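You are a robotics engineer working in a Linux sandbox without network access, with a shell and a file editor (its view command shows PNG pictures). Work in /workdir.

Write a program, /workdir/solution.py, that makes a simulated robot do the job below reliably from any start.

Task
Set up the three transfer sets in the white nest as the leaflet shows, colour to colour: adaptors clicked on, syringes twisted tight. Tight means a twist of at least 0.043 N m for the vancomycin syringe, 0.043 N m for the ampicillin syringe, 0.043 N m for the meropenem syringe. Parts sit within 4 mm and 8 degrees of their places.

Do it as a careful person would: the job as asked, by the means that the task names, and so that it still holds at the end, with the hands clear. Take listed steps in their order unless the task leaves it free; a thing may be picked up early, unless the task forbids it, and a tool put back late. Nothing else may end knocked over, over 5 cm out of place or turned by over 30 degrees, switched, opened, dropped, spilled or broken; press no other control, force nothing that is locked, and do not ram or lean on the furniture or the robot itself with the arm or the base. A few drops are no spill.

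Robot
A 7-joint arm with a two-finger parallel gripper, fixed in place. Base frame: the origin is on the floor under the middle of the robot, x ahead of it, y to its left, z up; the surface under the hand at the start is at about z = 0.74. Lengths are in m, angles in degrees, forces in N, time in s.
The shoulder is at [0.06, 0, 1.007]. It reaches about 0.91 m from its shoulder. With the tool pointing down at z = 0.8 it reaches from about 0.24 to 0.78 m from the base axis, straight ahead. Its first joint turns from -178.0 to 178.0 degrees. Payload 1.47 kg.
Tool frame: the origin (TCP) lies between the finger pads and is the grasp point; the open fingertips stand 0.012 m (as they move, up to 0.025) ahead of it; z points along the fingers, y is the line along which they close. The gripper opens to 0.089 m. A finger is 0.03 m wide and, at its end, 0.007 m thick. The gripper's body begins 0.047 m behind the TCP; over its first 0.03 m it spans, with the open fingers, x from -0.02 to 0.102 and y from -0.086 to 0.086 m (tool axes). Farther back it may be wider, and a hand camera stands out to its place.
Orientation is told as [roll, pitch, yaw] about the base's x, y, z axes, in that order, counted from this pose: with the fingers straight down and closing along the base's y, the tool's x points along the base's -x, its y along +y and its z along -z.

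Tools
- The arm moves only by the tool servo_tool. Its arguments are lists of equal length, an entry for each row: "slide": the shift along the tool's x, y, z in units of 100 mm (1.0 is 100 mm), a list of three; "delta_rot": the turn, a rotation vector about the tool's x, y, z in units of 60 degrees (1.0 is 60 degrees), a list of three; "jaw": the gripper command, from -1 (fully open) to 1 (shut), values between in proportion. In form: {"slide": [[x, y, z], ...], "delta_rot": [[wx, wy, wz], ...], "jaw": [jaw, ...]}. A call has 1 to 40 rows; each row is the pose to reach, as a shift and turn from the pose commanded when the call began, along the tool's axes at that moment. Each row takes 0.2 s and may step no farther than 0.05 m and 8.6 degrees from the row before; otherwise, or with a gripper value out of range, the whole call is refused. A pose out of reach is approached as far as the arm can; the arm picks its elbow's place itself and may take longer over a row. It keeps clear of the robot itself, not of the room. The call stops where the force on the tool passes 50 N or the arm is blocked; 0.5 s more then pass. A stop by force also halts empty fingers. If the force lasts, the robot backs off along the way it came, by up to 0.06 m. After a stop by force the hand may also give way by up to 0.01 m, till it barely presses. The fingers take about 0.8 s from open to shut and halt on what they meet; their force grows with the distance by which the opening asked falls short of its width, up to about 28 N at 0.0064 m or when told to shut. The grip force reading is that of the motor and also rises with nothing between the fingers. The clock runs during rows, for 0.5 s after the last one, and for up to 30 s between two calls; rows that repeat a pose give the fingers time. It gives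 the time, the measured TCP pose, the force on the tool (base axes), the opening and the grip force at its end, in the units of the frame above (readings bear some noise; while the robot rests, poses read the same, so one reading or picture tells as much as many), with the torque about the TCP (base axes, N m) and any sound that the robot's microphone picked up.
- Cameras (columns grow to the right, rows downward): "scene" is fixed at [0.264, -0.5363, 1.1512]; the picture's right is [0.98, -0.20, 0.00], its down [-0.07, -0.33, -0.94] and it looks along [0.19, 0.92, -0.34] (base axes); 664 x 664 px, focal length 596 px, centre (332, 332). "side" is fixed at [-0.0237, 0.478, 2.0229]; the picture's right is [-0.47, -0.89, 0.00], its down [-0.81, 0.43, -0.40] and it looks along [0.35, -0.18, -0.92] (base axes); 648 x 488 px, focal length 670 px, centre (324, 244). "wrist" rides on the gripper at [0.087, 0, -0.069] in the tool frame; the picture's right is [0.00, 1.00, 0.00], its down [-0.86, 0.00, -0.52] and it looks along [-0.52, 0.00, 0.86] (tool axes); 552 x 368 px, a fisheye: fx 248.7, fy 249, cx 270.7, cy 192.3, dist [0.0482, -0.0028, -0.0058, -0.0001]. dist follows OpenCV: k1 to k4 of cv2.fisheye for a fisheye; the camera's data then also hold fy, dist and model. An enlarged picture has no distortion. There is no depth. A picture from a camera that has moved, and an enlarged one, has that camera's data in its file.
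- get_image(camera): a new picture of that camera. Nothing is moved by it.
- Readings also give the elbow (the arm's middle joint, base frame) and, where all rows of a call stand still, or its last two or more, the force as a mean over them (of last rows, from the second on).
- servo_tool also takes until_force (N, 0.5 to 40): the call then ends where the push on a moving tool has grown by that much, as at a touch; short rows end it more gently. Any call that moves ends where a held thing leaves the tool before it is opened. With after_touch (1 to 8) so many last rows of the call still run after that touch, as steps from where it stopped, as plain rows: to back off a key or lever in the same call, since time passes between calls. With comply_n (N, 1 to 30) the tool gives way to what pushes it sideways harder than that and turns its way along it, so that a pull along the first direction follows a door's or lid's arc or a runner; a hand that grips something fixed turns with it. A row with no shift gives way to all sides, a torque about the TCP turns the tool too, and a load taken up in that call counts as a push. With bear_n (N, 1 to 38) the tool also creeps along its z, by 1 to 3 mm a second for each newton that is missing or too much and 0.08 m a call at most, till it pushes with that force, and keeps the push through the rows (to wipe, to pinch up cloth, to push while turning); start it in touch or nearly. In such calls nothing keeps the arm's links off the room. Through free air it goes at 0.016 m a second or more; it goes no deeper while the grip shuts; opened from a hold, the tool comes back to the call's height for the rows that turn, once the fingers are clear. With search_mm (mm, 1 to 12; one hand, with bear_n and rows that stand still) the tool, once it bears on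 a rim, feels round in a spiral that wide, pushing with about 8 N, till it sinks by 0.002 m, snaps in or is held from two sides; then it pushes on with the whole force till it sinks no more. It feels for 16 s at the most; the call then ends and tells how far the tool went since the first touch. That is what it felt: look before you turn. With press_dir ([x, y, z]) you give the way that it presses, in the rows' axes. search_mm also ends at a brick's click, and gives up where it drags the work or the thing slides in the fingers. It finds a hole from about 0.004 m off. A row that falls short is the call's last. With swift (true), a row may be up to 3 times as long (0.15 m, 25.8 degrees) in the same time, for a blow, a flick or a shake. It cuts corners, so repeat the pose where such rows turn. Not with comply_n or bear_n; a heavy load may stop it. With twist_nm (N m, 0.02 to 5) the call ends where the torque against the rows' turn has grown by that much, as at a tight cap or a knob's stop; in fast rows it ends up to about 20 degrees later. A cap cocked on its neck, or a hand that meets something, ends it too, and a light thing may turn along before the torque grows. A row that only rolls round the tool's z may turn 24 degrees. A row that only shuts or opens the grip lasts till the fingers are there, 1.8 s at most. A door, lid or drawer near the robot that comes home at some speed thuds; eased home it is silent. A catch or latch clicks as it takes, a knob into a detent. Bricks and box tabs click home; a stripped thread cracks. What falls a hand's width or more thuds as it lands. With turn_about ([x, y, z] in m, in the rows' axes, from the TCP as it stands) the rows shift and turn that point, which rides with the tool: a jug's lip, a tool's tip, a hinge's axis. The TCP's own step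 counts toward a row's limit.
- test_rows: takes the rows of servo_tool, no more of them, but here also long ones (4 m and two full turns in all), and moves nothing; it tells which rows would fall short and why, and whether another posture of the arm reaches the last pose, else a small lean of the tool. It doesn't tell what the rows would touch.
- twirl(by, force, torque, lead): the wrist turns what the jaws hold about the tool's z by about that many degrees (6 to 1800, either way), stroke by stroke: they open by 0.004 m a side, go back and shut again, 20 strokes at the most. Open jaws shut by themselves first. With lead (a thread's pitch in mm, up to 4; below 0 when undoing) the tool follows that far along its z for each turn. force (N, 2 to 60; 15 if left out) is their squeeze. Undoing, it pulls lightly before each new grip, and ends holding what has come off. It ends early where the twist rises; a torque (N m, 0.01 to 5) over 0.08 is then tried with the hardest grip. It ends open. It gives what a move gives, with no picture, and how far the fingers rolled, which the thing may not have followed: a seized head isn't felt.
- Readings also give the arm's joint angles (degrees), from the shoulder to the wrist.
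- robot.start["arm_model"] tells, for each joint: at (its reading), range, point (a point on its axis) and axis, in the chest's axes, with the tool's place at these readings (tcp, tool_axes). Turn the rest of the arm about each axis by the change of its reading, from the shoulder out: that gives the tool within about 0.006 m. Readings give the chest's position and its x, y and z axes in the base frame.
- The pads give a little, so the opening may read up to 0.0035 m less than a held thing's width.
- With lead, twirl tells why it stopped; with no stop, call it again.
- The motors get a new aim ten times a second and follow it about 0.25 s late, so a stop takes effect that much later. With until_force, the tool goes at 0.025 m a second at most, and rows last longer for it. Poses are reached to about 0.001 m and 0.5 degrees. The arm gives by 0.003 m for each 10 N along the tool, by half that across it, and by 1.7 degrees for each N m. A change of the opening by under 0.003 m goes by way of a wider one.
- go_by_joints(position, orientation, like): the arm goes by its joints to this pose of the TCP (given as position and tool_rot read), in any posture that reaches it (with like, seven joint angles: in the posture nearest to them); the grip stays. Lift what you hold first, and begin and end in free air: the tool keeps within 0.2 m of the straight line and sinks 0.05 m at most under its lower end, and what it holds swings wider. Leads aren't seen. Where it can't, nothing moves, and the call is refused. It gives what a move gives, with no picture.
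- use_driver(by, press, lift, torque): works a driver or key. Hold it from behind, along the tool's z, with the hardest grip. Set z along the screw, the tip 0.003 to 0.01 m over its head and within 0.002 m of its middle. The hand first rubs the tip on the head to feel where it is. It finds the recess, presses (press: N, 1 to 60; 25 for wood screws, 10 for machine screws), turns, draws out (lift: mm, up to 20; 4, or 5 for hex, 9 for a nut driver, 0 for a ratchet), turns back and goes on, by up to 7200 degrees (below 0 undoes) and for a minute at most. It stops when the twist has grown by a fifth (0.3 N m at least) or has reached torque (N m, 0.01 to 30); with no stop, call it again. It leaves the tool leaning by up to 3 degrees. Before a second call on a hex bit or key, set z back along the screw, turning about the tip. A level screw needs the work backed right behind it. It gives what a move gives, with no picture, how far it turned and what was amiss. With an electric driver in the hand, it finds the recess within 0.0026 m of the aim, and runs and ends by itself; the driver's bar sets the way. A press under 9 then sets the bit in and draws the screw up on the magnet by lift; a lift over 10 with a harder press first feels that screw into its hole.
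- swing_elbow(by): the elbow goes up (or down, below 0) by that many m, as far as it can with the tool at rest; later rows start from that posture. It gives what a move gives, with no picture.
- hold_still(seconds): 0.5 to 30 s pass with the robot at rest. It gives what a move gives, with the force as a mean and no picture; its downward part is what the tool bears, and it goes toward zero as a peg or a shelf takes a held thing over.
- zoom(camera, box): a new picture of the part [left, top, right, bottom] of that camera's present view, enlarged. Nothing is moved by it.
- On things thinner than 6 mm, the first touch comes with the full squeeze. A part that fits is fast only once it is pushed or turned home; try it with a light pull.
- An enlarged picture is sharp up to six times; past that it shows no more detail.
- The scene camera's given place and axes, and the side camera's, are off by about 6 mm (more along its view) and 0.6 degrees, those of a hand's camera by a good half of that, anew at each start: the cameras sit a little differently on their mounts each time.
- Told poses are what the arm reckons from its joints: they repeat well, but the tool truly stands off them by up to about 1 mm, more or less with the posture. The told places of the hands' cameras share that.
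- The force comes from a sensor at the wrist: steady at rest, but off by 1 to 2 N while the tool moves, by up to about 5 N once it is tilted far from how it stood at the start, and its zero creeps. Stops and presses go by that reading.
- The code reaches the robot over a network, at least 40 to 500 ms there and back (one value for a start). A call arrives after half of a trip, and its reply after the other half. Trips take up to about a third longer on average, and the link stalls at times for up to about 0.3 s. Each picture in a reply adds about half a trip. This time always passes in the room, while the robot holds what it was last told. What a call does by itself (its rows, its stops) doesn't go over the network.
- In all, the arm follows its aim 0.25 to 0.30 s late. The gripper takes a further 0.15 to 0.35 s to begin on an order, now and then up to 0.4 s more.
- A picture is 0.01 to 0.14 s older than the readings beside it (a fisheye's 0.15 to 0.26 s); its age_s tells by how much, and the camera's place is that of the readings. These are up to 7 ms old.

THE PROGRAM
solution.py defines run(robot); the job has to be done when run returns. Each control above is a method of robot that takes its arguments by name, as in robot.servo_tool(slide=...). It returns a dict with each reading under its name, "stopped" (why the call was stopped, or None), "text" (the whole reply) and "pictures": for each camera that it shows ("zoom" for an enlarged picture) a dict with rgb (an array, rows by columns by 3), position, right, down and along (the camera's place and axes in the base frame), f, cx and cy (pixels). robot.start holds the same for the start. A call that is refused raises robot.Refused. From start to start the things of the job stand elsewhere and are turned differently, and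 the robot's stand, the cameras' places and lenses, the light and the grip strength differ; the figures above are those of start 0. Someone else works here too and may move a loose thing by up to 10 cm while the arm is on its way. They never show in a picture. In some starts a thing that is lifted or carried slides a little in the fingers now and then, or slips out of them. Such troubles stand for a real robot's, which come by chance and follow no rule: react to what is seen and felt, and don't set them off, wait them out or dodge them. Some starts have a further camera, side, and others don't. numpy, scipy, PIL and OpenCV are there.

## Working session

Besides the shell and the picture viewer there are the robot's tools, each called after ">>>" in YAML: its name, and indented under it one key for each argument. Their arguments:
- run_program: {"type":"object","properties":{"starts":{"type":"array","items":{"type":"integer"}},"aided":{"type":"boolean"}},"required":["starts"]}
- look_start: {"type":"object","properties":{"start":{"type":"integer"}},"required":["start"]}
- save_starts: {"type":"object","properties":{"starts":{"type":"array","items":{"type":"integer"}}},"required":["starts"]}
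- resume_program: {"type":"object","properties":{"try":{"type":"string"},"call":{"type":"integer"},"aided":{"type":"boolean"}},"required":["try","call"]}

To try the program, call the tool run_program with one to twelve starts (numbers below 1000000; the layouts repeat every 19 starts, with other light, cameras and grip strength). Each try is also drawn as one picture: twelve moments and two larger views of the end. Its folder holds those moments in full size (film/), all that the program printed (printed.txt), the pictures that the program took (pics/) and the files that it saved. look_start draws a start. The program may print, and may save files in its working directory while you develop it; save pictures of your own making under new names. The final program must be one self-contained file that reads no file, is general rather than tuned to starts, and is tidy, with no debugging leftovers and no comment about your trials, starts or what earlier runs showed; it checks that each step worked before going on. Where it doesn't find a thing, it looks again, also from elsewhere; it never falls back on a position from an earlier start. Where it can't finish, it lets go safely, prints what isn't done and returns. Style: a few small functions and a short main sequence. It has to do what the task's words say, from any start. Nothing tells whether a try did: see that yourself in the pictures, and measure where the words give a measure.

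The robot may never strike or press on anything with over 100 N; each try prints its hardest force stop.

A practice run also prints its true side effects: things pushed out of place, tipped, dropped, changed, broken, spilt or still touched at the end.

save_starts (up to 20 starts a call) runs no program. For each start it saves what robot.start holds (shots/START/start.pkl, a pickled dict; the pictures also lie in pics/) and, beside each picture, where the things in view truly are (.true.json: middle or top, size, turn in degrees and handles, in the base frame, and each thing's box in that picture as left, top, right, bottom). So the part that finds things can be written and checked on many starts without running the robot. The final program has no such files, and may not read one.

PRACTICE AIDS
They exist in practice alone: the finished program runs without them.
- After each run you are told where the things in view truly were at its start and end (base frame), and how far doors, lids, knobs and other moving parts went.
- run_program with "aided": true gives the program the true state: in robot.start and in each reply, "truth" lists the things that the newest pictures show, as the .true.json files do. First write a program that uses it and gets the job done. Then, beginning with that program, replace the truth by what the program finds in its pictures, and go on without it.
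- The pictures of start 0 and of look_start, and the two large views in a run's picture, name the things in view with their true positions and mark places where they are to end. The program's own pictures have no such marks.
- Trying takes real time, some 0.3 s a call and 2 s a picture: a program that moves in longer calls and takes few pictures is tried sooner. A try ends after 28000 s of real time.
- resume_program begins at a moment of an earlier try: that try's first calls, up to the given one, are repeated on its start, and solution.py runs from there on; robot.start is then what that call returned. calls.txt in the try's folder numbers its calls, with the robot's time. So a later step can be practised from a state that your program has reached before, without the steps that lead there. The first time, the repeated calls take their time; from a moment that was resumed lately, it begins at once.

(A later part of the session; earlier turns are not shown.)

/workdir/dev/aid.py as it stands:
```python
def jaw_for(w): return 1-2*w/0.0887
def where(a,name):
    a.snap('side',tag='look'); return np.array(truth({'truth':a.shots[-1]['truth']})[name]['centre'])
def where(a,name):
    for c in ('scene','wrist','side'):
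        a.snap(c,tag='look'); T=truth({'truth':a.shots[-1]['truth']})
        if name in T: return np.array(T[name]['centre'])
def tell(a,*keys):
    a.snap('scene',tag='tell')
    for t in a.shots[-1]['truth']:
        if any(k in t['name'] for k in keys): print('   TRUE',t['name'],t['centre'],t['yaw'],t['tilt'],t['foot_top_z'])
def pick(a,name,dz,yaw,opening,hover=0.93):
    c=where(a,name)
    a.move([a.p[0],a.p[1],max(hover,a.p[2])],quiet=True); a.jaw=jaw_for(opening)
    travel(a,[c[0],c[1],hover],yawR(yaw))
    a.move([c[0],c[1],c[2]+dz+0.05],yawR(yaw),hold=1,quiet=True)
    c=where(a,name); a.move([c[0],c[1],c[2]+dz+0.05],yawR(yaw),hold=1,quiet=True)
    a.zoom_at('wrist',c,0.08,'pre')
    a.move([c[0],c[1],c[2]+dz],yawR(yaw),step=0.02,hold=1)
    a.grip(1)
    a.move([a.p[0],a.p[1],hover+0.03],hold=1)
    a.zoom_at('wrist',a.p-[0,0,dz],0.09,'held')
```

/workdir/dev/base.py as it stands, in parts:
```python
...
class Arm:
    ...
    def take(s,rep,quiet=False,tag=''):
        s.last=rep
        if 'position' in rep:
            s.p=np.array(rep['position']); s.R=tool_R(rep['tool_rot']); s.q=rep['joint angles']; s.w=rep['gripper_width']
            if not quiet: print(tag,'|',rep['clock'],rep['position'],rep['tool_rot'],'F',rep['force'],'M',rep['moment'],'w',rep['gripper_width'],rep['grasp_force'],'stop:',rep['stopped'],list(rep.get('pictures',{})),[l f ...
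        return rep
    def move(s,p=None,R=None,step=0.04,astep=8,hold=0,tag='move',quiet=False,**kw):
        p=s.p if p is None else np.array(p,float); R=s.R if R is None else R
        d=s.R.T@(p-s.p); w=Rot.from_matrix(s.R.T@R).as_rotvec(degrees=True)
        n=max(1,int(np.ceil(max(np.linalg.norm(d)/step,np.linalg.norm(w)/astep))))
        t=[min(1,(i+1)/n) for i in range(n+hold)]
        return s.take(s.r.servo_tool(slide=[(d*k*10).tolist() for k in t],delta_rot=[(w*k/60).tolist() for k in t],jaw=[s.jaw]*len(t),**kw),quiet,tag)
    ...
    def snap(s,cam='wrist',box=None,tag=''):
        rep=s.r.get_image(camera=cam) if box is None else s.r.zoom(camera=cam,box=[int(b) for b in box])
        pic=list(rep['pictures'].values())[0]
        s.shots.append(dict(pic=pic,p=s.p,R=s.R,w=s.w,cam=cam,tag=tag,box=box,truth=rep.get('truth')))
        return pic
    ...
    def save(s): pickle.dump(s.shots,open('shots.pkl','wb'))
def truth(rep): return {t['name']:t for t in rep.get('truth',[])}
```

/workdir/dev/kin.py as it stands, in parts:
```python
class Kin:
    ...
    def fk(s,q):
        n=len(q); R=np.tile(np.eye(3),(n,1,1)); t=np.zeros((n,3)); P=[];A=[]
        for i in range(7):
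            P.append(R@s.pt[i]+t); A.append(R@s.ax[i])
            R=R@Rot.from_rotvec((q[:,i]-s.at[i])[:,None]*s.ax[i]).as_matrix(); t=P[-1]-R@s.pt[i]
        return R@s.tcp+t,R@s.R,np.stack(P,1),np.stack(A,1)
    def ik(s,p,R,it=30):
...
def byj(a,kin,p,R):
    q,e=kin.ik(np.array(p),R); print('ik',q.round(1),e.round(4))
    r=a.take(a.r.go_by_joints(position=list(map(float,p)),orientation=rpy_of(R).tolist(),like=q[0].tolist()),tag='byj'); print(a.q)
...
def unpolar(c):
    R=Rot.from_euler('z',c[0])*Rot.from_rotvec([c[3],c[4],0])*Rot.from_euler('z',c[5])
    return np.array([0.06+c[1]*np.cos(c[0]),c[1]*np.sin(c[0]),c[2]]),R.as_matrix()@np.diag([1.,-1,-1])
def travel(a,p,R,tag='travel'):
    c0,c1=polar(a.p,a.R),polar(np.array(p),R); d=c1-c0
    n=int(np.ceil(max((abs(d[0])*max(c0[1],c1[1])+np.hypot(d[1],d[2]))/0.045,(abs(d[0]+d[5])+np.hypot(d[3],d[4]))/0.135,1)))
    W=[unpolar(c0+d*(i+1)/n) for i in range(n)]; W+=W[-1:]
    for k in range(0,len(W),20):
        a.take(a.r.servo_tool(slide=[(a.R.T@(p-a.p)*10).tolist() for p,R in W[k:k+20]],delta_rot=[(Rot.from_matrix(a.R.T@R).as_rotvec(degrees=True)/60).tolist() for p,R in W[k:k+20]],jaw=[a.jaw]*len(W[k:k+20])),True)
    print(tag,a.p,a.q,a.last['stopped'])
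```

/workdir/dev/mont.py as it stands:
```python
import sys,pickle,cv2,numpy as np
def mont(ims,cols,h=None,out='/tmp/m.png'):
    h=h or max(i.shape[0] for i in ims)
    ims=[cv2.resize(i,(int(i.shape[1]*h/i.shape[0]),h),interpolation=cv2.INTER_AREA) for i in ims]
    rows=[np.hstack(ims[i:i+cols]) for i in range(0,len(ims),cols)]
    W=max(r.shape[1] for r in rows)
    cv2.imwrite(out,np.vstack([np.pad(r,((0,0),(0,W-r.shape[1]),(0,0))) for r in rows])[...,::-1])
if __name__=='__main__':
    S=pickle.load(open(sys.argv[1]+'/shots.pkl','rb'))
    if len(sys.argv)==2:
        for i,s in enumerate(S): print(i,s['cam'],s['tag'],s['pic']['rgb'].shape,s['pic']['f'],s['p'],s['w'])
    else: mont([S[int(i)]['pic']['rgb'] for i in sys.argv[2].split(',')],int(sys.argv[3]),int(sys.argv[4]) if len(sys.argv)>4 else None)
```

View /tmp/m.png

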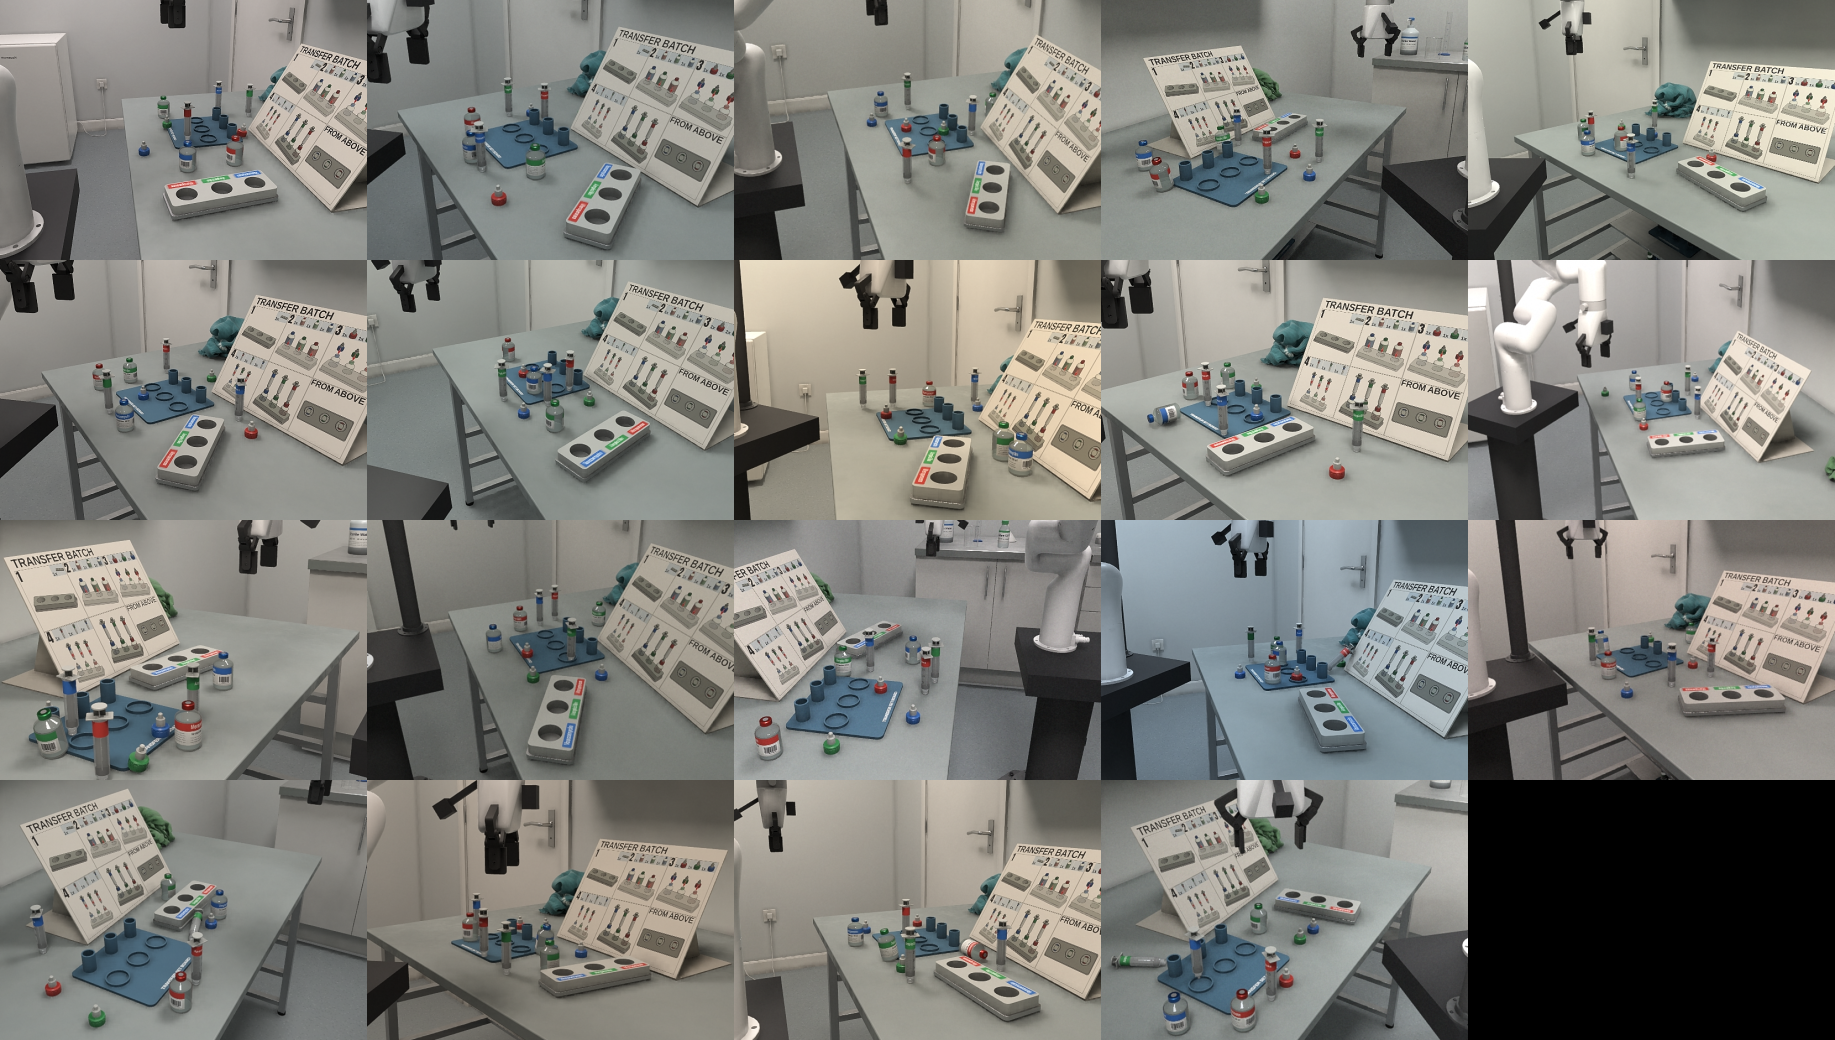

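```bash
cd /workdir; cat > dev/e9.py <<'E'
import time
def ringpose(az,r,z,tilt,roll=0):
    return unpolar(np.r_[np.radians(az),r,z,0,-np.radians(tilt),np.radians(roll)])
def run(robot):
    t0=time.time(); a=Arm(robot); kin=Kin(robot.start); T=truth(robot.start)
    try:
        a.shots.append(dict(pic=robot.start['pictures']['scene'],p=a.p,R=a.R,w=a.w,cam='scene',tag='start',box=None,truth=robot.start['truth']))
        a.shots.append(dict(pic=robot.start['pictures']['wrist'],p=a.p,R=a.R,w=a.w,cam='wrist',tag='start',box=None,truth=robot.start['truth']))
        az=[np.degrees(np.arctan2(t['centre'][1],t['centre'][0]-0.06)) for t in T.values()]
        c=(min(az)+max(az))/2
        a0=np.degrees(np.arctan2(a.p[1],a.p[0]-0.06))
        a.move([a.p[0],a.p[1],1.1],quiet=True)
        byj(a,kin,*ringpose(a0,0.42,1.1,0))
        for d in (-36,-18,0,18,36):
            travel(a,*ringpose(c+d,0.43,1.06,50)); a.take(robot.hold_still(seconds=0.5),True); a.snap('wrist',tag='inner')
        for d in (27,0,-27):
            travel(a,*ringpose(c+d,0.60,1.07,25)); a.take(robot.hold_still(seconds=0.5),True); a.snap('wrist',tag='outer')
        a.snap('scene',tag='end')
        print(time.time()-t0)
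    finally: a.save()
E
cd dev; cat base.py aid.py kin.py e9.py > ../solution.py; python3 - <<'E'
import pickle,numpy as np
exec(open('../solution.py').read())
st=pickle.load(open('../shots/0/start.pkl','rb')); k=Kin(st)
for a in [(0,0.43,1.06,50),(0,0.6,1.07,25),(0,0.42,1.1,0),(0,.36,1.06,50)]:
    p,R=ringpose(*a); q,e=k.ik(p,R); print(p.round(3),R[:,2].round(2),R[:,0].round(2),q.round(),e.round(4), k.fk(np.radians(q))[2][0,[3,5]].round(3))
E
```

```text
[0.49 0.   1.06] [ 0.77  0.   -0.64] [0.64 0.   0.77] [[ -0. -39.   0. 159.  -0.   9.   0.]] [0.] [[-0.082  0.     1.269]
 [ 0.252  0.     1.16 ]]
[0.66 0.   1.07] [ 0.42  0.   -0.91] [0.91 0.   0.42] [[ -0.   5.   0. 103.  -0.  47.   0.]] [0.] [[0.137 0.    1.295]
 [0.487 0.    1.261]]
[0.48 0.   1.1 ] [ 0.  0. -1.] [1. 0. 0.] [[ -0. -11.   0. 107.  -0.  84.   0.]] [0.] [[0.055 0.    1.305]
 [0.404 0.    1.347]]
[0.42 0.   1.06] [ 0.77  0.   -0.64] [0.64 0.   0.77] [[ -0. -60.   0. 169.   0.  21.   0.]] [0.] [[-0.167  0.     1.2  ]
 [ 0.182  0.     1.16 ]]
```

>>> run_program:
  starts: [0,1,2,3,4,5,6,7,8,9]
  aided: true

```text
start 0: the program ran to its end; ended at 32 s after 30 calls; force stops 0; side effects: none; picture: runs/016_start0/film.png
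truly, at the start (base frame, m): vial nest middle [0.468, 0.022, 0.755], turned -176.0 degrees; open vancomycin vial middle [0.429, 0.159, 0.776], turned -133.0 degrees; open ampicillin vial middle [0.428, 0.531, 0.776], turned -113.0 degrees; open meropenem vial middle [0.551, 0.163, 0.776], turned -167.0 degrees; blue vial adaptor middle [0.333, 0.262, 0.758], turned -158.0 degrees; vancomycin syringe middle [0.625, 0.53, 0.797], turned 11.0 degrees; green vial adaptor middle [0.422, 0.423, 0.764], turned 21.0 degrees; ampicillin syringe middle [0.717, 0.473, 0.797], turned -167.0 degrees; red vial adaptor middle [0.634, 0.315, 0.761], turned 115.0 degrees; meropenem syringe middle [0.464, 0.314, 0.803], turned -169.0 degrees
truly, at the end (base frame, m): vial nest middle [0.468, 0.022, 0.755], turned -176.0 degrees; open vancomycin vial middle [0.429, 0.159, 0.776], turned -133.0 degrees; open ampicillin vial middle [0.428, 0.531, 0.776], turned -113.0 degrees; open meropenem vial middle [0.551, 0.163, 0.776], turned -167.0 degrees; blue vial adaptor middle [0.333, 0.262, 0.758], turned -158.0 degrees; vancomycin syringe middle [0.625, 0.53, 0.797], turned 11.0 degrees; green vial adaptor middle [0.422, 0.423, 0.764], turned 21.0 degrees; ampicillin syringe middle [0.717, 0.473, 0.797], turned -167.0 degrees; red vial adaptor middle [0.634, 0.315, 0.761], turned 115.0 degrees; meropenem syringe middle [0.464, 0.314, 0.803], turned -169.0 degrees; transfer batch leaflet middle [0.762, 0.141, 0.873], turned -90.0 degrees
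ik [[ 21.3 -11.1   0.  107.   -0.   84.1   0. ]] [0.]
byj | 5.7 [0.4512, 0.152, 1.0995] [-0.1, -0.1, -158.8] F [-0.1, -0.3, -0.1] M [0.04, -0.01, 0.0] w 0.0887 0.1 stop: None [] []
[22.3, -11.0, -1.0, 107.0, -0.1, 84.2, 0.1]
travel [ 0.4873 -0.0508  1.0607] [-1.5, -38.8, -7.3, 158.8, -14.2, 10.0, 10.3] None
travel [0.4811 0.0834 1.0594] [14.1, -38.8, -4.4, 159.5, -10.9, 9.2, 8.2] None
travel [0.4349 0.2096 1.0605] [31.8, -38.8, -3.6, 159.2, -6.9, 9.8, 4.8] None
travel [0.352  0.3154 1.0592] [48.4, -38.7, -1.7, 159.6, -3.2, 8.9, 2.4] None
travel [0.2403 0.3907 1.0598] [64.5, -38.6, 0.9, 159.2, 0.2, 9.6, 0.2] None
travel [0.3943 0.499  1.0699] [58.5, 5.0, -2.5, 103.0, 0.6, 47.0, -0.7] None
travel [0.5833 0.2924 1.0691] [42.4, 5.0, -13.9, 103.3, 2.1, 47.0, -1.4] None
travel [0.6587 0.0222 1.0704] [26.2, 5.2, -25.0, 103.4, 2.9, 46.9, -1.6] None
42.408636808395386

start 1: the program ran to its end; ended at 31 s after 30 calls; force stops 0; side effects: none; picture: runs/016_start1/film.png
truly, at the start (base frame, m): vial nest middle [0.728, 0.012, 0.755], turned -101.0 degrees; open vancomycin vial middle [0.406, 0.124, 0.776], turned -52.0 degrees; open ampicillin vial middle [0.567, 0.092, 0.776], turned 103.0 degrees; open meropenem vial middle [0.355, 0.243, 0.782], turned 65.0 degrees; blue vial adaptor middle [0.461, 0.419, 0.758], turned -135.0 degrees; vancomycin syringe middle [0.447, 0.083, 0.797], turned 20.0 degrees; green vial adaptor middle [0.61, 0.447, 0.758], turned 99.0 degrees; ampicillin syringe middle [0.398, 0.402, 0.797], turned 43.0 degrees; red vial adaptor middle [0.525, -0.02, 0.758], turned -158.0 degrees; meropenem syringe middle [0.513, 0.378, 0.797], turned 19.0 degrees
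truly, at the end (base frame, m): vial nest middle [0.728, 0.012, 0.755], turned -101.0 degrees; open vancomycin vial middle [0.406, 0.124, 0.776], turned -52.0 degrees; open ampicillin vial middle [0.567, 0.092, 0.776], turned 103.0 degrees; open meropenem vial middle [0.355, 0.243, 0.782], turned 65.0 degrees; blue vial adaptor middle [0.461, 0.419, 0.758], turned -135.0 degrees; vancomycin syringe middle [0.447, 0.083, 0.797], turned 20.0 degrees; green vial adaptor middle [0.61, 0.447, 0.758], turned 99.0 degrees; ampicillin syringe middle [0.398, 0.402, 0.797], turned 43.0 degrees; red vial adaptor middle [0.525, -0.02, 0.758], turned -158.0 degrees; meropenem syringe middle [0.513, 0.378, 0.797], turned 19.0 degrees; transfer batch leaflet middle [0.812, 0.264, 0.873], turned -44.0 degrees
ik [[-21.  -11.    0.  106.9   0.   84.1   0. ]] [0.]
byj | 6.1 [0.4521, -0.1503, 1.0996] [-0.1, 0.2, 159.0] F [0.0, 0.2, 0.2] M [-0.02, 0.0, 0.0] w 0.0888 0.1 stop: None [] []
[-23.6, -11.2, 2.3, 107.2, 0.5, 83.9, -0.4]
travel [ 0.4803 -0.0912  1.0602] [-13.8, -38.6, 2.2, 159.2, 4.3, 9.5, -3.2] None
travel [0.4873 0.043  1.0607] [2.9, -38.8, 4.0, 159.3, 7.4, 9.3, -5.0] None
travel [0.4531 0.1732 1.0601] [20.4, -38.8, 4.9, 159.1, 10.7, 9.9, -7.9] None
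travel [0.3815 0.2864 1.0601] [36.7, -38.6, 7.0, 158.8, 13.8, 10.1, -10.0] None
travel [0.2764 0.3712 1.0598] [54.0, -38.9, 8.3, 159.2, 17.3, 9.5, -12.8] None
travel [0.4401 0.4648 1.0705] [36.9, 5.1, 14.4, 103.0, -1.9, 47.1, 1.3] None
travel [0.609  0.2413 1.0699] [21.9, 4.8, 1.8, 103.3, 0.2, 47.0, -0.4] None
travel [ 0.6574 -0.0344  1.0703] [7.2, 4.4, -10.8, 104.0, 1.1, 46.3, -0.6] None
39.849714517593384

start 2: the program ran to its end; ended at 35 s after 30 calls; force stops 0; side effects: none; picture: runs/016_start2/film.png
truly, at the start (base frame, m): vial nest middle [0.559, -0.311, 0.755], turned -119.0 degrees; open vancomycin vial middle [0.426, 0.189, 0.776], turned -98.0 degrees; open ampicillin vial middle [0.741, 0.082, 0.776], turned 124.0 degrees; open meropenem vial middle [0.497, -0.126, 0.776], turned -178.0 degrees; blue vial adaptor middle [0.383, 0.128, 0.758], turned 87.0 degrees; vancomycin syringe middle [0.638, -0.011, 0.797], turned 146.0 degrees; green vial adaptor middle [0.561, 0.005, 0.764], turned -23.0 degrees; ampicillin syringe middle [0.514, 0.207, 0.797], turned -42.0 degrees; red vial adaptor middle [0.467, 0.054, 0.764], turned -84.0 degrees; meropenem syringe middle [0.402, -0.192, 0.797], turned 133.0 degrees; transfer set board middle [0.52, 0.025, 0.763], turned -90.0 degrees
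truly, at the end (base frame, m): vial nest middle [0.559, -0.311, 0.755], turned -119.0 degrees; open vancomycin vial middle [0.426, 0.189, 0.776], turned -98.0 degrees; open ampicillin vial middle [0.741, 0.082, 0.776], turned 124.0 degrees; open meropenem vial middle [0.497, -0.126, 0.776], turned -178.0 degrees; blue vial adaptor middle [0.383, 0.128, 0.758], turned 87.0 degrees; vancomycin syringe middle [0.638, -0.011, 0.797], turned 146.0 degrees; green vial adaptor middle [0.561, 0.005, 0.764], turned -23.0 degrees; ampicillin syringe middle [0.514, 0.207, 0.797], turned -42.0 degrees; red vial adaptor middle [0.467, 0.054, 0.764], turned -84.0 degrees; meropenem syringe middle [0.402, -0.192, 0.797], turned 133.0 degrees; transfer batch leaflet middle [0.77, -0.2, 0.873], turned -90.0 degrees
ik [[ 4.80e+00 -1.11e+01  0.00e+00  1.07e+02 -0.00e+00  8.41e+01  1.00e-01]] [0.]
byj | 6.2 [0.479, 0.035, 1.1] [0.0, 0.2, -175.2] F [0.2, 0.2, -0.3] M [-0.03, 0.04, 0.01] w 0.0888 0.0 stop: None [] []
[6.2, -11.1, -1.3, 107.0, -0.2, 84.0, 0.2]
travel [ 0.3964 -0.2667  1.0605] [-30.3, -39.1, -11.3, 158.6, -23.0, 10.7, 16.5] None
travel [ 0.4634 -0.1491  1.0604] [-14.0, -38.8, -8.8, 158.6, -18.7, 10.5, 14.1] None
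travel [ 0.4893 -0.0175  1.06  ] [2.8, -38.9, -7.4, 159.1, -14.9, 9.7, 10.5] None
travel [0.4736 0.1167 1.0602] [19.5, -38.8, -5.4, 159.3, -11.0, 9.3, 8.0] None
travel [0.4177 0.2387 1.0602] [36.1, -38.7, -3.5, 159.4, -7.3, 9.2, 5.3] None
travel [0.6049 0.2508 1.0686] [34.2, 5.1, -9.9, 103.1, 1.5, 47.2, -1.1] None
travel [ 0.6592 -0.0244  1.0713] [18.4, 5.2, -21.5, 103.0, 2.3, 47.3, -1.5] None
travel [ 0.5821 -0.2936  1.0685] [2.3, 5.7, -33.1, 103.5, 4.9, 47.0, -3.1] None
42.01160955429077

start 3: the program ran to its end; ended at 37 s after 30 calls; force stops 0; side effects: none; picture: runs/016_start3/film.png
truly, at the start (base frame, m): vial nest middle [0.491, 0.406, 0.755], turned 135.0 degrees; open vancomycin vial middle [0.307, 0.806, 0.776], turned -178.0 degrees; open ampicillin vial middle [0.362, 0.606, 0.78], turned -100.0 degrees; open meropenem vial middle [0.182, 0.754, 0.779], turned 118.0 degrees; blue vial adaptor middle [0.146, 0.418, 0.758], turned -114.0 degrees; vancomycin syringe middle [0.407, 0.56, 0.797], turned 172.0 degrees; green vial adaptor middle [0.08, 0.544, 0.758], turned -145.0 degrees; ampicillin syringe middle [0.235, 0.364, 0.797], turned -92.0 degrees; red vial adaptor middle [0.279, 0.418, 0.758], turned 148.0 degrees; meropenem syringe middle [0.187, 0.511, 0.803], turned -102.0 degrees
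truly, at the end (base frame, m): vial nest middle [0.491, 0.406, 0.755], turned 135.0 degrees; open vancomycin vial middle [0.307, 0.806, 0.776], turned -178.0 degrees; open ampicillin vial middle [0.362, 0.606, 0.78], turned -100.0 degrees; open meropenem vial middle [0.182, 0.754, 0.779], turned 118.0 degrees; blue vial adaptor middle [0.146, 0.418, 0.758], turned -114.0 degrees; vancomycin syringe middle [0.407, 0.56, 0.797], turned 172.0 degrees; green vial adaptor middle [0.08, 0.544, 0.758], turned -145.0 degrees; ampicillin syringe middle [0.235, 0.364, 0.797], turned -92.0 degrees; red vial adaptor middle [0.279, 0.418, 0.758], turned 148.0 degrees; meropenem syringe middle [0.187, 0.511, 0.803], turned -102.0 degrees; transfer batch leaflet middle [0.544, 0.615, 0.873], turned -45.0 degrees
ik [[ 12.6 -11.    0.  106.9  -0.   84.2   0. ]] [0.]
byj | 7.1 [0.4698, 0.0914, 1.1] [0.1, -0.1, -167.4] F [-0.1, -0.5, 0.1] M [0.09, -0.02, -0.01] w 0.0889 0.1 stop: None [] []
[13.3, -11.0, -0.6, 106.8, -0.2, 84.3, 0.2]
travel [0.4343 0.2122 1.0602] [26.7, -38.6, 4.1, 159.1, 7.9, 9.6, -5.7] None
travel [0.3495 0.3176 1.0599] [43.7, -38.8, 5.6, 159.3, 11.1, 9.4, -8.1] None
travel [0.2374 0.392  1.0601] [60.3, -38.7, 7.5, 159.0, 14.5, 9.7, -10.2] None
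travel [0.1077 0.4271 1.0608] [77.2, -38.9, 8.9, 158.8, 17.9, 10.2, -13.2] None
travel [-0.0261  0.4215  1.0597] [94.3, -38.8, 10.3, 158.8, 21.9, 9.8, -16.0] None
travel [0.0325 0.5993 1.0704] [73.6, 5.2, 19.8, 103.1, -2.8, 47.1, 2.2] None
travel [0.3089 0.5464 1.0709] [57.3, 5.0, 8.6, 103.0, -0.9, 47.0, 0.6] None
travel [0.5293 0.3742 1.0714] [41.7, 4.8, -3.2, 103.1, 0.2, 46.9, 0.0] None
43.63981795310974

start 4: the program ran to its end; ended at 34 s after 30 calls; force stops 0; side effects: none; picture: runs/016_start4/film.png
truly, at the start (base frame, m): vial nest middle [0.634, 0.047, 0.755], turned 122.0 degrees; open vancomycin vial middle [0.281, 0.257, 0.776], turned 73.0 degrees; open ampicillin vial middle [0.242, 0.39, 0.776], turned 142.0 degrees; open meropenem vial middle [0.381, 0.279, 0.782], turned 148.0 degrees; blue vial adaptor middle [0.484, 0.417, 0.758], turned 154.0 degrees; vancomycin syringe middle [0.423, 0.094, 0.797], turned -43.0 degrees; green vial adaptor middle [0.362, 0.515, 0.758], turned -91.0 degrees; ampicillin syringe middle [0.489, 0.501, 0.797], turned -109.0 degrees; red vial adaptor middle [0.649, 0.203, 0.758], turned -78.0 degrees; meropenem syringe middle [0.279, 0.338, 0.797], turned -136.0 degrees; transfer set board middle [0.421, 0.315, 0.763], turned -45.0 degrees
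truly, at the end (base frame, m): vial nest middle [0.634, 0.047, 0.755], turned 122.0 degrees; open vancomycin vial middle [0.281, 0.257, 0.776], turned 73.0 degrees; open ampicillin vial middle [0.242, 0.39, 0.776], turned 142.0 degrees; open meropenem vial middle [0.381, 0.279, 0.782], turned 148.0 degrees; blue vial adaptor middle [0.484, 0.417, 0.758], turned 154.0 degrees; vancomycin syringe middle [0.423, 0.094, 0.797], turned -43.0 degrees; green vial adaptor middle [0.362, 0.515, 0.758], turned -91.0 degrees; ampicillin syringe middle [0.489, 0.501, 0.797], turned -109.0 degrees; red vial adaptor middle [0.649, 0.203, 0.758], turned -78.0 degrees; meropenem syringe middle [0.279, 0.338, 0.797], turned -136.0 degrees; transfer batch leaflet middle [0.798, 0.268, 0.873], turned -44.0 degrees
ik [[ 67.3 -11.1   0.  106.9  -0.   84.1   0. ]] [0.]
byj | 5.8 [0.2217, 0.3872, 1.0998] [0.1, 0.0, -112.6] F [0.2, 0.3, 0.0] M [-0.05, 0.03, 0.0] w 0.0889 0.1 stop: None [] []
[66.9, -11.1, 0.4, 107.0, 0.0, 84.1, 0.0]
travel [ 0.4888 -0.0093  1.0597] [12.0, -39.6, -17.3, 157.7, -33.8, 12.3, 24.4] None
travel [0.4724 0.1248 1.0602] [27.5, -38.8, -14.3, 157.8, -28.4, 11.4, 21.0] None
travel [0.413  0.2454 1.06  ] [43.0, -38.9, -11.6, 158.7, -24.1, 10.2, 17.5] None
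travel [0.3197 0.3435 1.0596] [60.2, -38.7, -10.5, 158.8, -22.6, 9.7, 16.9] None
travel [0.2006 0.4051 1.0596] [77.9, -39.1, -9.5, 158.8, -17.4, 10.5, 12.2] None
travel [0.344  0.5288 1.0706] [80.8, 5.2, -19.8, 103.1, 2.4, 47.0, -1.5] None
travel [0.5521 0.3424 1.0706] [63.3, 5.5, -29.7, 103.2, 4.0, 47.1, -2.7] None
travel [0.6552 0.0815 1.0702] [51.3, 7.3, -46.1, 102.7, 8.1, 47.6, -5.5] None
41.61624097824097

start 5: the program ran to its end; ended at 30 s after 30 calls; force stops 0; side effects: none; picture: runs/016_start5/film.png
truly, at the start (base frame, m): vial nest middle [0.569, 0.077, 0.755], turned -96.0 degrees; open vancomycin vial middle [0.391, 0.144, 0.776], turned 3.0 degrees; open ampicillin vial middle [0.298, 0.421, 0.776], turned -25.0 degrees; open meropenem vial middle [0.231, 0.351, 0.776], turned 30.0 degrees; blue vial adaptor middle [0.383, 0.298, 0.764], turned -47.0 degrees; vancomycin syringe middle [0.646, 0.245, 0.797], turned -71.0 degrees; green vial adaptor middle [0.542, 0.478, 0.758], turned 40.0 degrees; ampicillin syringe middle [0.32, 0.211, 0.797], turned -140.0 degrees; red vial adaptor middle [0.68, 0.175, 0.758], turned -26.0 degrees; meropenem syringe middle [0.388, 0.515, 0.797], turned -35.0 degrees
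truly, at the end (base frame, m): vial nest middle [0.569, 0.077, 0.755], turned -96.0 degrees; open vancomycin vial middle [0.391, 0.144, 0.776], turned 3.0 degrees; open ampicillin vial middle [0.298, 0.421, 0.776], turned -25.0 degrees; open meropenem vial middle [0.231, 0.351, 0.776], turned 30.0 degrees; blue vial adaptor middle [0.383, 0.298, 0.764], turned -47.0 degrees; vancomycin syringe middle [0.646, 0.245, 0.797], turned -71.0 degrees; green vial adaptor middle [0.542, 0.478, 0.758], turned 40.0 degrees; ampicillin syringe middle [0.32, 0.211, 0.797], turned -140.0 degrees; red vial adaptor middle [0.68, 0.175, 0.758], turned -26.0 degrees; meropenem syringe middle [0.388, 0.515, 0.797], turned -35.0 degrees; transfer batch leaflet middle [0.775, 0.312, 0.873], turned -43.0 degrees; transfer set board middle [0.434, 0.315, 0.763], turned -45.0 degrees
ik [[-15.4 -11.    0.  106.9   0.   84.1  -0. ]] [0.]
byj | 5.3 [0.4656, -0.1109, 1.0996] [0.1, -0.2, 164.8] F [0.0, -0.2, 0.2] M [0.02, 0.01, 0.01] w 0.0887 0.0 stop: None [] []
[-15.3, -10.8, 0.1, 106.7, -0.1, 84.3, -0.1]
travel [0.4897 0.002  1.0608] [-2.4, -38.9, 3.8, 159.4, 7.5, 9.2, -5.4] None
travel [0.4684 0.1356 1.0601] [14.7, -38.6, 5.3, 159.2, 10.6, 9.2, -7.5] None
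travel [0.4059 0.2553 1.0607] [31.3, -38.9, 7.2, 159.1, 13.6, 9.6, -9.5] None
travel [0.3102 0.3483 1.0597] [48.7, -39.0, 8.0, 159.0, 17.0, 10.4, -12.7] None
travel [0.1904 0.4104 1.0608] [65.3, -38.8, 9.9, 158.6, 20.5, 10.2, -15.0] None
travel [0.3303 0.5356 1.0705] [46.6, 5.1, 17.4, 103.1, -2.3, 47.1, 1.4] None
travel [0.5432 0.3547 1.0692] [31.5, 4.7, 5.0, 103.6, -0.3, 46.7, 0.3] None
travel [0.6516 0.097  1.0697] [16.4, 4.9, -7.4, 103.3, 1.0, 46.9, -0.4] None
34.595444679260254

start 6: the program ran to its end; ended at 43 s after 30 calls; force stops 0; side effects: none; picture: runs/016_start6/film.png
truly, at the start (base frame, m): vial nest middle [0.433, 0.408, 0.755], turned 59.0 degrees; open vancomycin vial middle [0.21, 0.59, 0.782], turned -102.0 degrees; open ampicillin vial middle [0.307, 0.449, 0.776], turned -138.0 degrees; open meropenem vial middle [0.059, 0.777, 0.776], turned 172.0 degrees; blue vial adaptor middle [0.221, 0.476, 0.758], turned 7.0 degrees; vancomycin syringe middle [0.262, 0.544, 0.797], turned 174.0 degrees; green vial adaptor middle [0.365, 0.578, 0.758], turned 31.0 degrees; ampicillin syringe middle [0.144, 0.532, 0.797], turned 18.0 degrees; red vial adaptor middle [0.151, 0.668, 0.764], turned -35.0 degrees; meropenem syringe middle [0.3, 0.625, 0.803], turned -93.0 degrees; transfer set board middle [0.209, 0.668, 0.763], turned -45.0 degrees
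truly, at the end (base frame, m): vial nest middle [0.433, 0.408, 0.755], turned 59.0 degrees; open vancomycin vial middle [0.21, 0.59, 0.782], turned -102.0 degrees; open ampicillin vial middle [0.307, 0.449, 0.776], turned -138.0 degrees; open meropenem vial middle [0.059, 0.777, 0.776], turned 172.0 degrees; blue vial adaptor middle [0.221, 0.476, 0.758], turned 7.0 degrees; vancomycin syringe middle [0.262, 0.544, 0.797], turned 174.0 degrees; green vial adaptor middle [0.365, 0.578, 0.758], turned 31.0 degrees; ampicillin syringe middle [0.144, 0.532, 0.797], turned 18.0 degrees; red vial adaptor middle [0.151, 0.668, 0.764], turned -35.0 degrees; meropenem syringe middle [0.3, 0.625, 0.803], turned -93.0 degrees; transfer batch leaflet middle [0.54, 0.666, 0.873], turned -40.0 degrees
ik [[ 99.7 -11.1   0.  106.9   0.   84.1  -0. ]] [0.]
byj | 6.6 [-0.0113, 0.4139, 1.0997] [0.2, -0.2, -80.1] F [0.3, -0.3, -0.3] M [0.04, 0.05, 0.01] w 0.0887 0.0 stop: None [] []
[92.4, -11.0, 6.6, 106.7, 1.1, 84.3, -1.1]
travel [0.42   0.2319 1.0579] [43.0, -39.3, -14.0, 158.6, -27.9, 10.9, 20.6] None
travel [0.331  0.3332 1.0604] [59.5, -39.2, -11.8, 158.6, -23.0, 10.5, 16.6] None
travel [0.2154 0.4011 1.0597] [76.2, -38.7, -10.2, 158.5, -20.9, 10.7, 15.1] None
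travel [0.0835 0.4296 1.0599] [91.7, -38.7, -7.1, 159.0, -16.3, 9.5, 12.4] None
travel [-0.0505  0.4145  1.0611] [110.3, -39.1, -7.5, 159.0, -14.5, 10.0, 10.3] None
travel [-5.0000e-04  5.9810e-01  1.0691e+00] [111.0, 5.4, -16.0, 103.0, 2.4, 47.0, -1.6] None
travel [0.2767 0.5586 1.0709] [92.0, 5.0, -24.2, 103.6, 2.9, 46.6, -1.9] None
travel [0.5077 0.399  1.0702] [73.6, 5.8, -33.5, 103.1, 5.2, 47.3, -3.4] None
41.792343616485596

start 7: the program ran to its end; ended at 35 s after 30 calls; force stops 0; side effects: none; picture: runs/016_start7/film.png
truly, at the start (base frame, m): vial nest middle [0.603, 0.088, 0.755], turned -71.0 degrees; open vancomycin vial middle [0.715, 0.166, 0.776], turned -47.0 degrees; open ampicillin vial middle [0.668, 0.213, 0.776], turned 133.0 degrees; open meropenem vial middle [0.355, 0.482, 0.776], turned 16.0 degrees; blue vial adaptor middle [0.504, 0.502, 0.758], turned 144.0 degrees; vancomycin syringe middle [0.473, 0.55, 0.797], turned 67.0 degrees; green vial adaptor middle [0.453, 0.171, 0.761], turned -129.0 degrees; ampicillin syringe middle [0.204, 0.353, 0.797], turned 69.0 degrees; red vial adaptor middle [0.329, 0.293, 0.764], turned 13.0 degrees; meropenem syringe middle [0.274, 0.406, 0.797], turned 106.0 degrees; transfer set board middle [0.421, 0.315, 0.763], turned -45.0 degrees; transfer batch leaflet middle [0.756, 0.332, 0.873], turned -45.0 degrees
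truly, at the end (base frame, m): vial nest middle [0.603, 0.088, 0.755], turned -71.0 degrees; open vancomycin vial middle [0.715, 0.166, 0.776], turned -47.0 degrees; open ampicillin vial middle [0.668, 0.213, 0.776], turned 133.0 degrees; open meropenem vial middle [0.355, 0.482, 0.776], turned 16.0 degrees; blue vial adaptor middle [0.504, 0.502, 0.758], turned 144.0 degrees; vancomycin syringe middle [0.473, 0.55, 0.797], turned 67.0 degrees; green vial adaptor middle [0.453, 0.171, 0.761], turned -129.0 degrees; ampicillin syringe middle [0.204, 0.353, 0.797], turned 69.0 degrees; red vial adaptor middle [0.329, 0.293, 0.764], turned 13.0 degrees; meropenem syringe middle [0.274, 0.406, 0.797], turned 106.0 degrees; transfer batch leaflet middle [0.756, 0.332, 0.873], turned -45.0 degrees; transfer set board middle [0.421, 0.315, 0.763], turned -45.0 degrees
ik [[ 18.8 -11.    0.  106.9   0.   84.2  -0. ]] [0.]
byj | 6.6 [0.4578, 0.1354, 1.0996] [-0.2, -0.1, -161.3] F [-0.2, -0.6, 0.0] M [0.09, -0.03, 0.01] w 0.0888 0.0 stop: None [] []
[19.9, -11.0, -1.1, 106.9, 0.0, 84.2, 0.1]
travel [0.4897 0.0189 1.061 ] [6.0, -38.7, -4.8, 159.1, -9.0, 9.6, 6.3] None
travel [0.4625 0.1511 1.0588] [21.9, -38.6, -2.1, 159.4, -5.6, 9.2, 4.5] None
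travel [0.3964 0.2679 1.0598] [38.8, -38.6, -0.5, 159.3, -2.2, 9.4, 1.6] None
travel [0.2969 0.358  1.0605] [56.2, -38.9, 0.5, 159.4, 1.6, 9.4, -1.3] None
travel [0.1742 0.4138 1.0604] [72.3, -38.9, 3.2, 159.4, 5.0, 9.5, -3.2] None
travel [0.31   0.5459 1.0694] [63.2, 4.9, 2.3, 103.4, -0.3, 46.6, 0.2] None
travel [0.529  0.3735 1.0695] [47.1, 5.0, -9.0, 103.1, 1.2, 47.2, -0.7] None
travel [0.6475 0.1193 1.0693] [30.9, 5.1, -20.2, 103.5, 2.8, 46.7, -1.7] None
43.80740284919739

start 8: the program ran to its end; ended at 43 s after 30 calls; force stops 0; side effects: none; picture: runs/016_start8/film.png
truly, at the start (base frame, m): vial nest middle [0.578, 0.062, 0.755], turned -140.0 degrees; open vancomycin vial middle [0.33, 0.183, 0.761], turned -50.0 degrees; open ampicillin vial middle [0.446, 0.426, 0.776], turned 170.0 degrees; open meropenem vial middle [0.356, 0.343, 0.776], turned -164.0 degrees; blue vial adaptor middle [0.552, 0.197, 0.764], turned -138.0 degrees; vancomycin syringe middle [0.486, 0.117, 0.803], turned -57.0 degrees; green vial adaptor middle [0.531, 0.4, 0.758], turned -142.0 degrees; ampicillin syringe middle [0.774, 0.063, 0.797], turned -2.0 degrees; red vial adaptor middle [0.726, -0.03, 0.758], turned 56.0 degrees; meropenem syringe middle [0.417, 0.277, 0.803], turned -24.0 degrees
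truly, at the end (base frame, m): vial nest middle [0.578, 0.062, 0.755], turned -140.0 degrees; open vancomycin vial middle [0.33, 0.183, 0.761], turned -50.0 degrees; open ampicillin vial middle [0.446, 0.426, 0.776], turned 170.0 degrees; open meropenem vial middle [0.356, 0.343, 0.776], turned -164.0 degrees; blue vial adaptor middle [0.552, 0.197, 0.764], turned -138.0 degrees; vancomycin syringe middle [0.486, 0.117, 0.803], turned -57.0 degrees; green vial adaptor middle [0.531, 0.4, 0.758], turned -142.0 degrees; ampicillin syringe middle [0.774, 0.063, 0.797], turned -2.0 degrees; red vial adaptor middle [0.726, -0.03, 0.758], turned 56.0 degrees; meropenem syringe middle [0.417, 0.277, 0.803], turned -24.0 degrees; transfer batch leaflet middle [0.846, 0.225, 0.873], turned -39.0 degrees
ik [[-22.2 -11.1   0.  106.9   0.   84.1  -0. ]] [0.]
byj | 7.8 [0.4485, -0.1581, 1.1002] [-0.1, -0.1, 157.8] F [0.4, -0.2, -0.1] M [0.02, 0.05, -0.01] w 0.0888 0.0 stop: None [] []
[-18.9, -11.1, -2.9, 106.9, -0.4, 84.3, 0.5]
travel [ 0.4802 -0.0943  1.0596] [-14.0, -38.5, 1.9, 159.3, 3.9, 9.1, -2.7] None
travel [0.4869 0.0398 1.0591] [2.7, -38.9, 3.7, 159.6, 6.7, 9.3, -4.8] None
travel [0.455  0.1705 1.0606] [20.0, -38.7, 4.8, 159.2, 10.0, 9.4, -7.3] None
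travel [0.3823 0.284  1.0601] [36.4, -38.9, 7.0, 159.2, 13.0, 9.6, -9.1] None
travel [0.2787 0.3688 1.0602] [53.6, -39.1, 8.0, 159.0, 16.4, 10.3, -12.1] None
travel [0.4436 0.464  1.0697] [38.4, 5.4, 12.5, 102.9, -1.3, 46.9, 0.7] None
travel [0.611  0.2366 1.07  ] [23.3, 4.9, -0.1, 103.2, 0.2, 47.0, -0.5] None
travel [ 0.6571 -0.0393  1.0704] [8.3, 4.7, -12.5, 103.5, 1.3, 46.9, -0.8] None
50.19209122657776

start 9: the program ran to its end; ended at 46 s after 30 calls; force stops 0; side effects: none; picture: runs/016_start9/film.png
truly, at the start (base frame, m): vial nest middle [0.715, 0.017, 0.755], turned -141.0 degrees; open vancomycin vial middle [0.342, 0.343, 0.776], turned 127.0 degrees; open ampicillin vial middle [0.497, 0.115, 0.782], turned 53.0 degrees; open meropenem vial middle [0.509, 0.29, 0.782], turned -55.0 degrees; blue vial adaptor middle [0.52, 0.523, 0.758], turned -23.0 degrees; vancomycin syringe middle [0.664, 0.219, 0.797], turned 113.0 degrees; green vial adaptor middle [0.277, 0.234, 0.758], turned -112.0 degrees; ampicillin syringe middle [0.55, 0.386, 0.797], turned 116.0 degrees; red vial adaptor middle [0.54, 0.066, 0.758], turned 130.0 degrees; meropenem syringe middle [0.452, 0.187, 0.803], turned -61.0 degrees; transfer set board middle [0.492, 0.244, 0.763], turned -45.0 degrees
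truly, at the end (base frame, m): vial nest middle [0.715, 0.017, 0.755], turned -141.0 degrees; open vancomycin vial middle [0.342, 0.343, 0.776], turned 127.0 degrees; open ampicillin vial middle [0.497, 0.115, 0.782], turned 53.0 degrees; open meropenem vial middle [0.509, 0.29, 0.782], turned -55.0 degrees; blue vial adaptor middle [0.52, 0.523, 0.758], turned -23.0 degrees; vancomycin syringe middle [0.664, 0.219, 0.797], turned 113.0 degrees; green vial adaptor middle [0.277, 0.234, 0.758], turned -112.0 degrees; ampicillin syringe middle [0.55, 0.386, 0.797], turned 116.0 degrees; red vial adaptor middle [0.54, 0.066, 0.758], turned 130.0 degrees; meropenem syringe middle [0.452, 0.187, 0.803], turned -61.0 degrees; transfer batch leaflet middle [0.845, 0.243, 0.873], turned -42.0 degrees; transfer set board middle [0.492, 0.244, 0.763], turned -45.0 degrees
ik [[-9.50e+00 -1.11e+01  0.00e+00  1.07e+02  0.00e+00  8.41e+01 -1.00e-01]] [0.]
byj | 8.2 [0.4747, -0.069, 1.0997] [-0.2, -0.2, 170.6] F [-0.2, -0.1, 0.2] M [0.01, -0.03, 0.0] w 0.0889 0.1 stop: None [] []
[-11.1, -10.9, 1.4, 106.7, 0.5, 84.3, -0.4]
travel [ 0.4827 -0.0747  1.0603] [-10.5, -38.9, 0.7, 159.7, 1.1, 8.8, -1.0] None
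travel [0.4863 0.0605 1.06  ] [6.6, -38.5, 2.1, 159.1, 4.4, 9.5, -2.9] None
travel [0.4461 0.1886 1.0598] [22.9, -38.8, 4.4, 159.3, 7.2, 9.5, -5.0] None
travel [0.3692 0.2987 1.0607] [40.8, -38.7, 4.7, 159.0, 10.8, 9.8, -8.4] None
travel [0.2613 0.3797 1.0604] [57.0, -38.9, 7.2, 159.2, 14.3, 9.6, -9.9] None
travel [0.4212 0.4797 1.0691] [42.1, 5.2, 11.4, 103.1, -1.4, 46.9, 0.7] None
travel [0.5984 0.2632 1.0715] [27.0, 4.8, -1.0, 103.0, 0.2, 47.3, 0.1] None
travel [ 0.6598 -0.0105  1.0709] [11.7, 4.8, -13.2, 103.4, 1.9, 46.8, -1.3] None
53.27211594581604
```

```bash
cd /workdir/dev; cat > quiet.py <<'E'
import builtins
def print(*a,**k):
    with open('log.txt','a') as f: builtins.print(*a,file=f,**k)
E
cat base.py quiet.py aid.py kin.py e9.py > ../solution.py; cd ..; python3 dev/mont.py runs/016_start6 2,3,4,5,7,8 3
```

```text
(no output)
```

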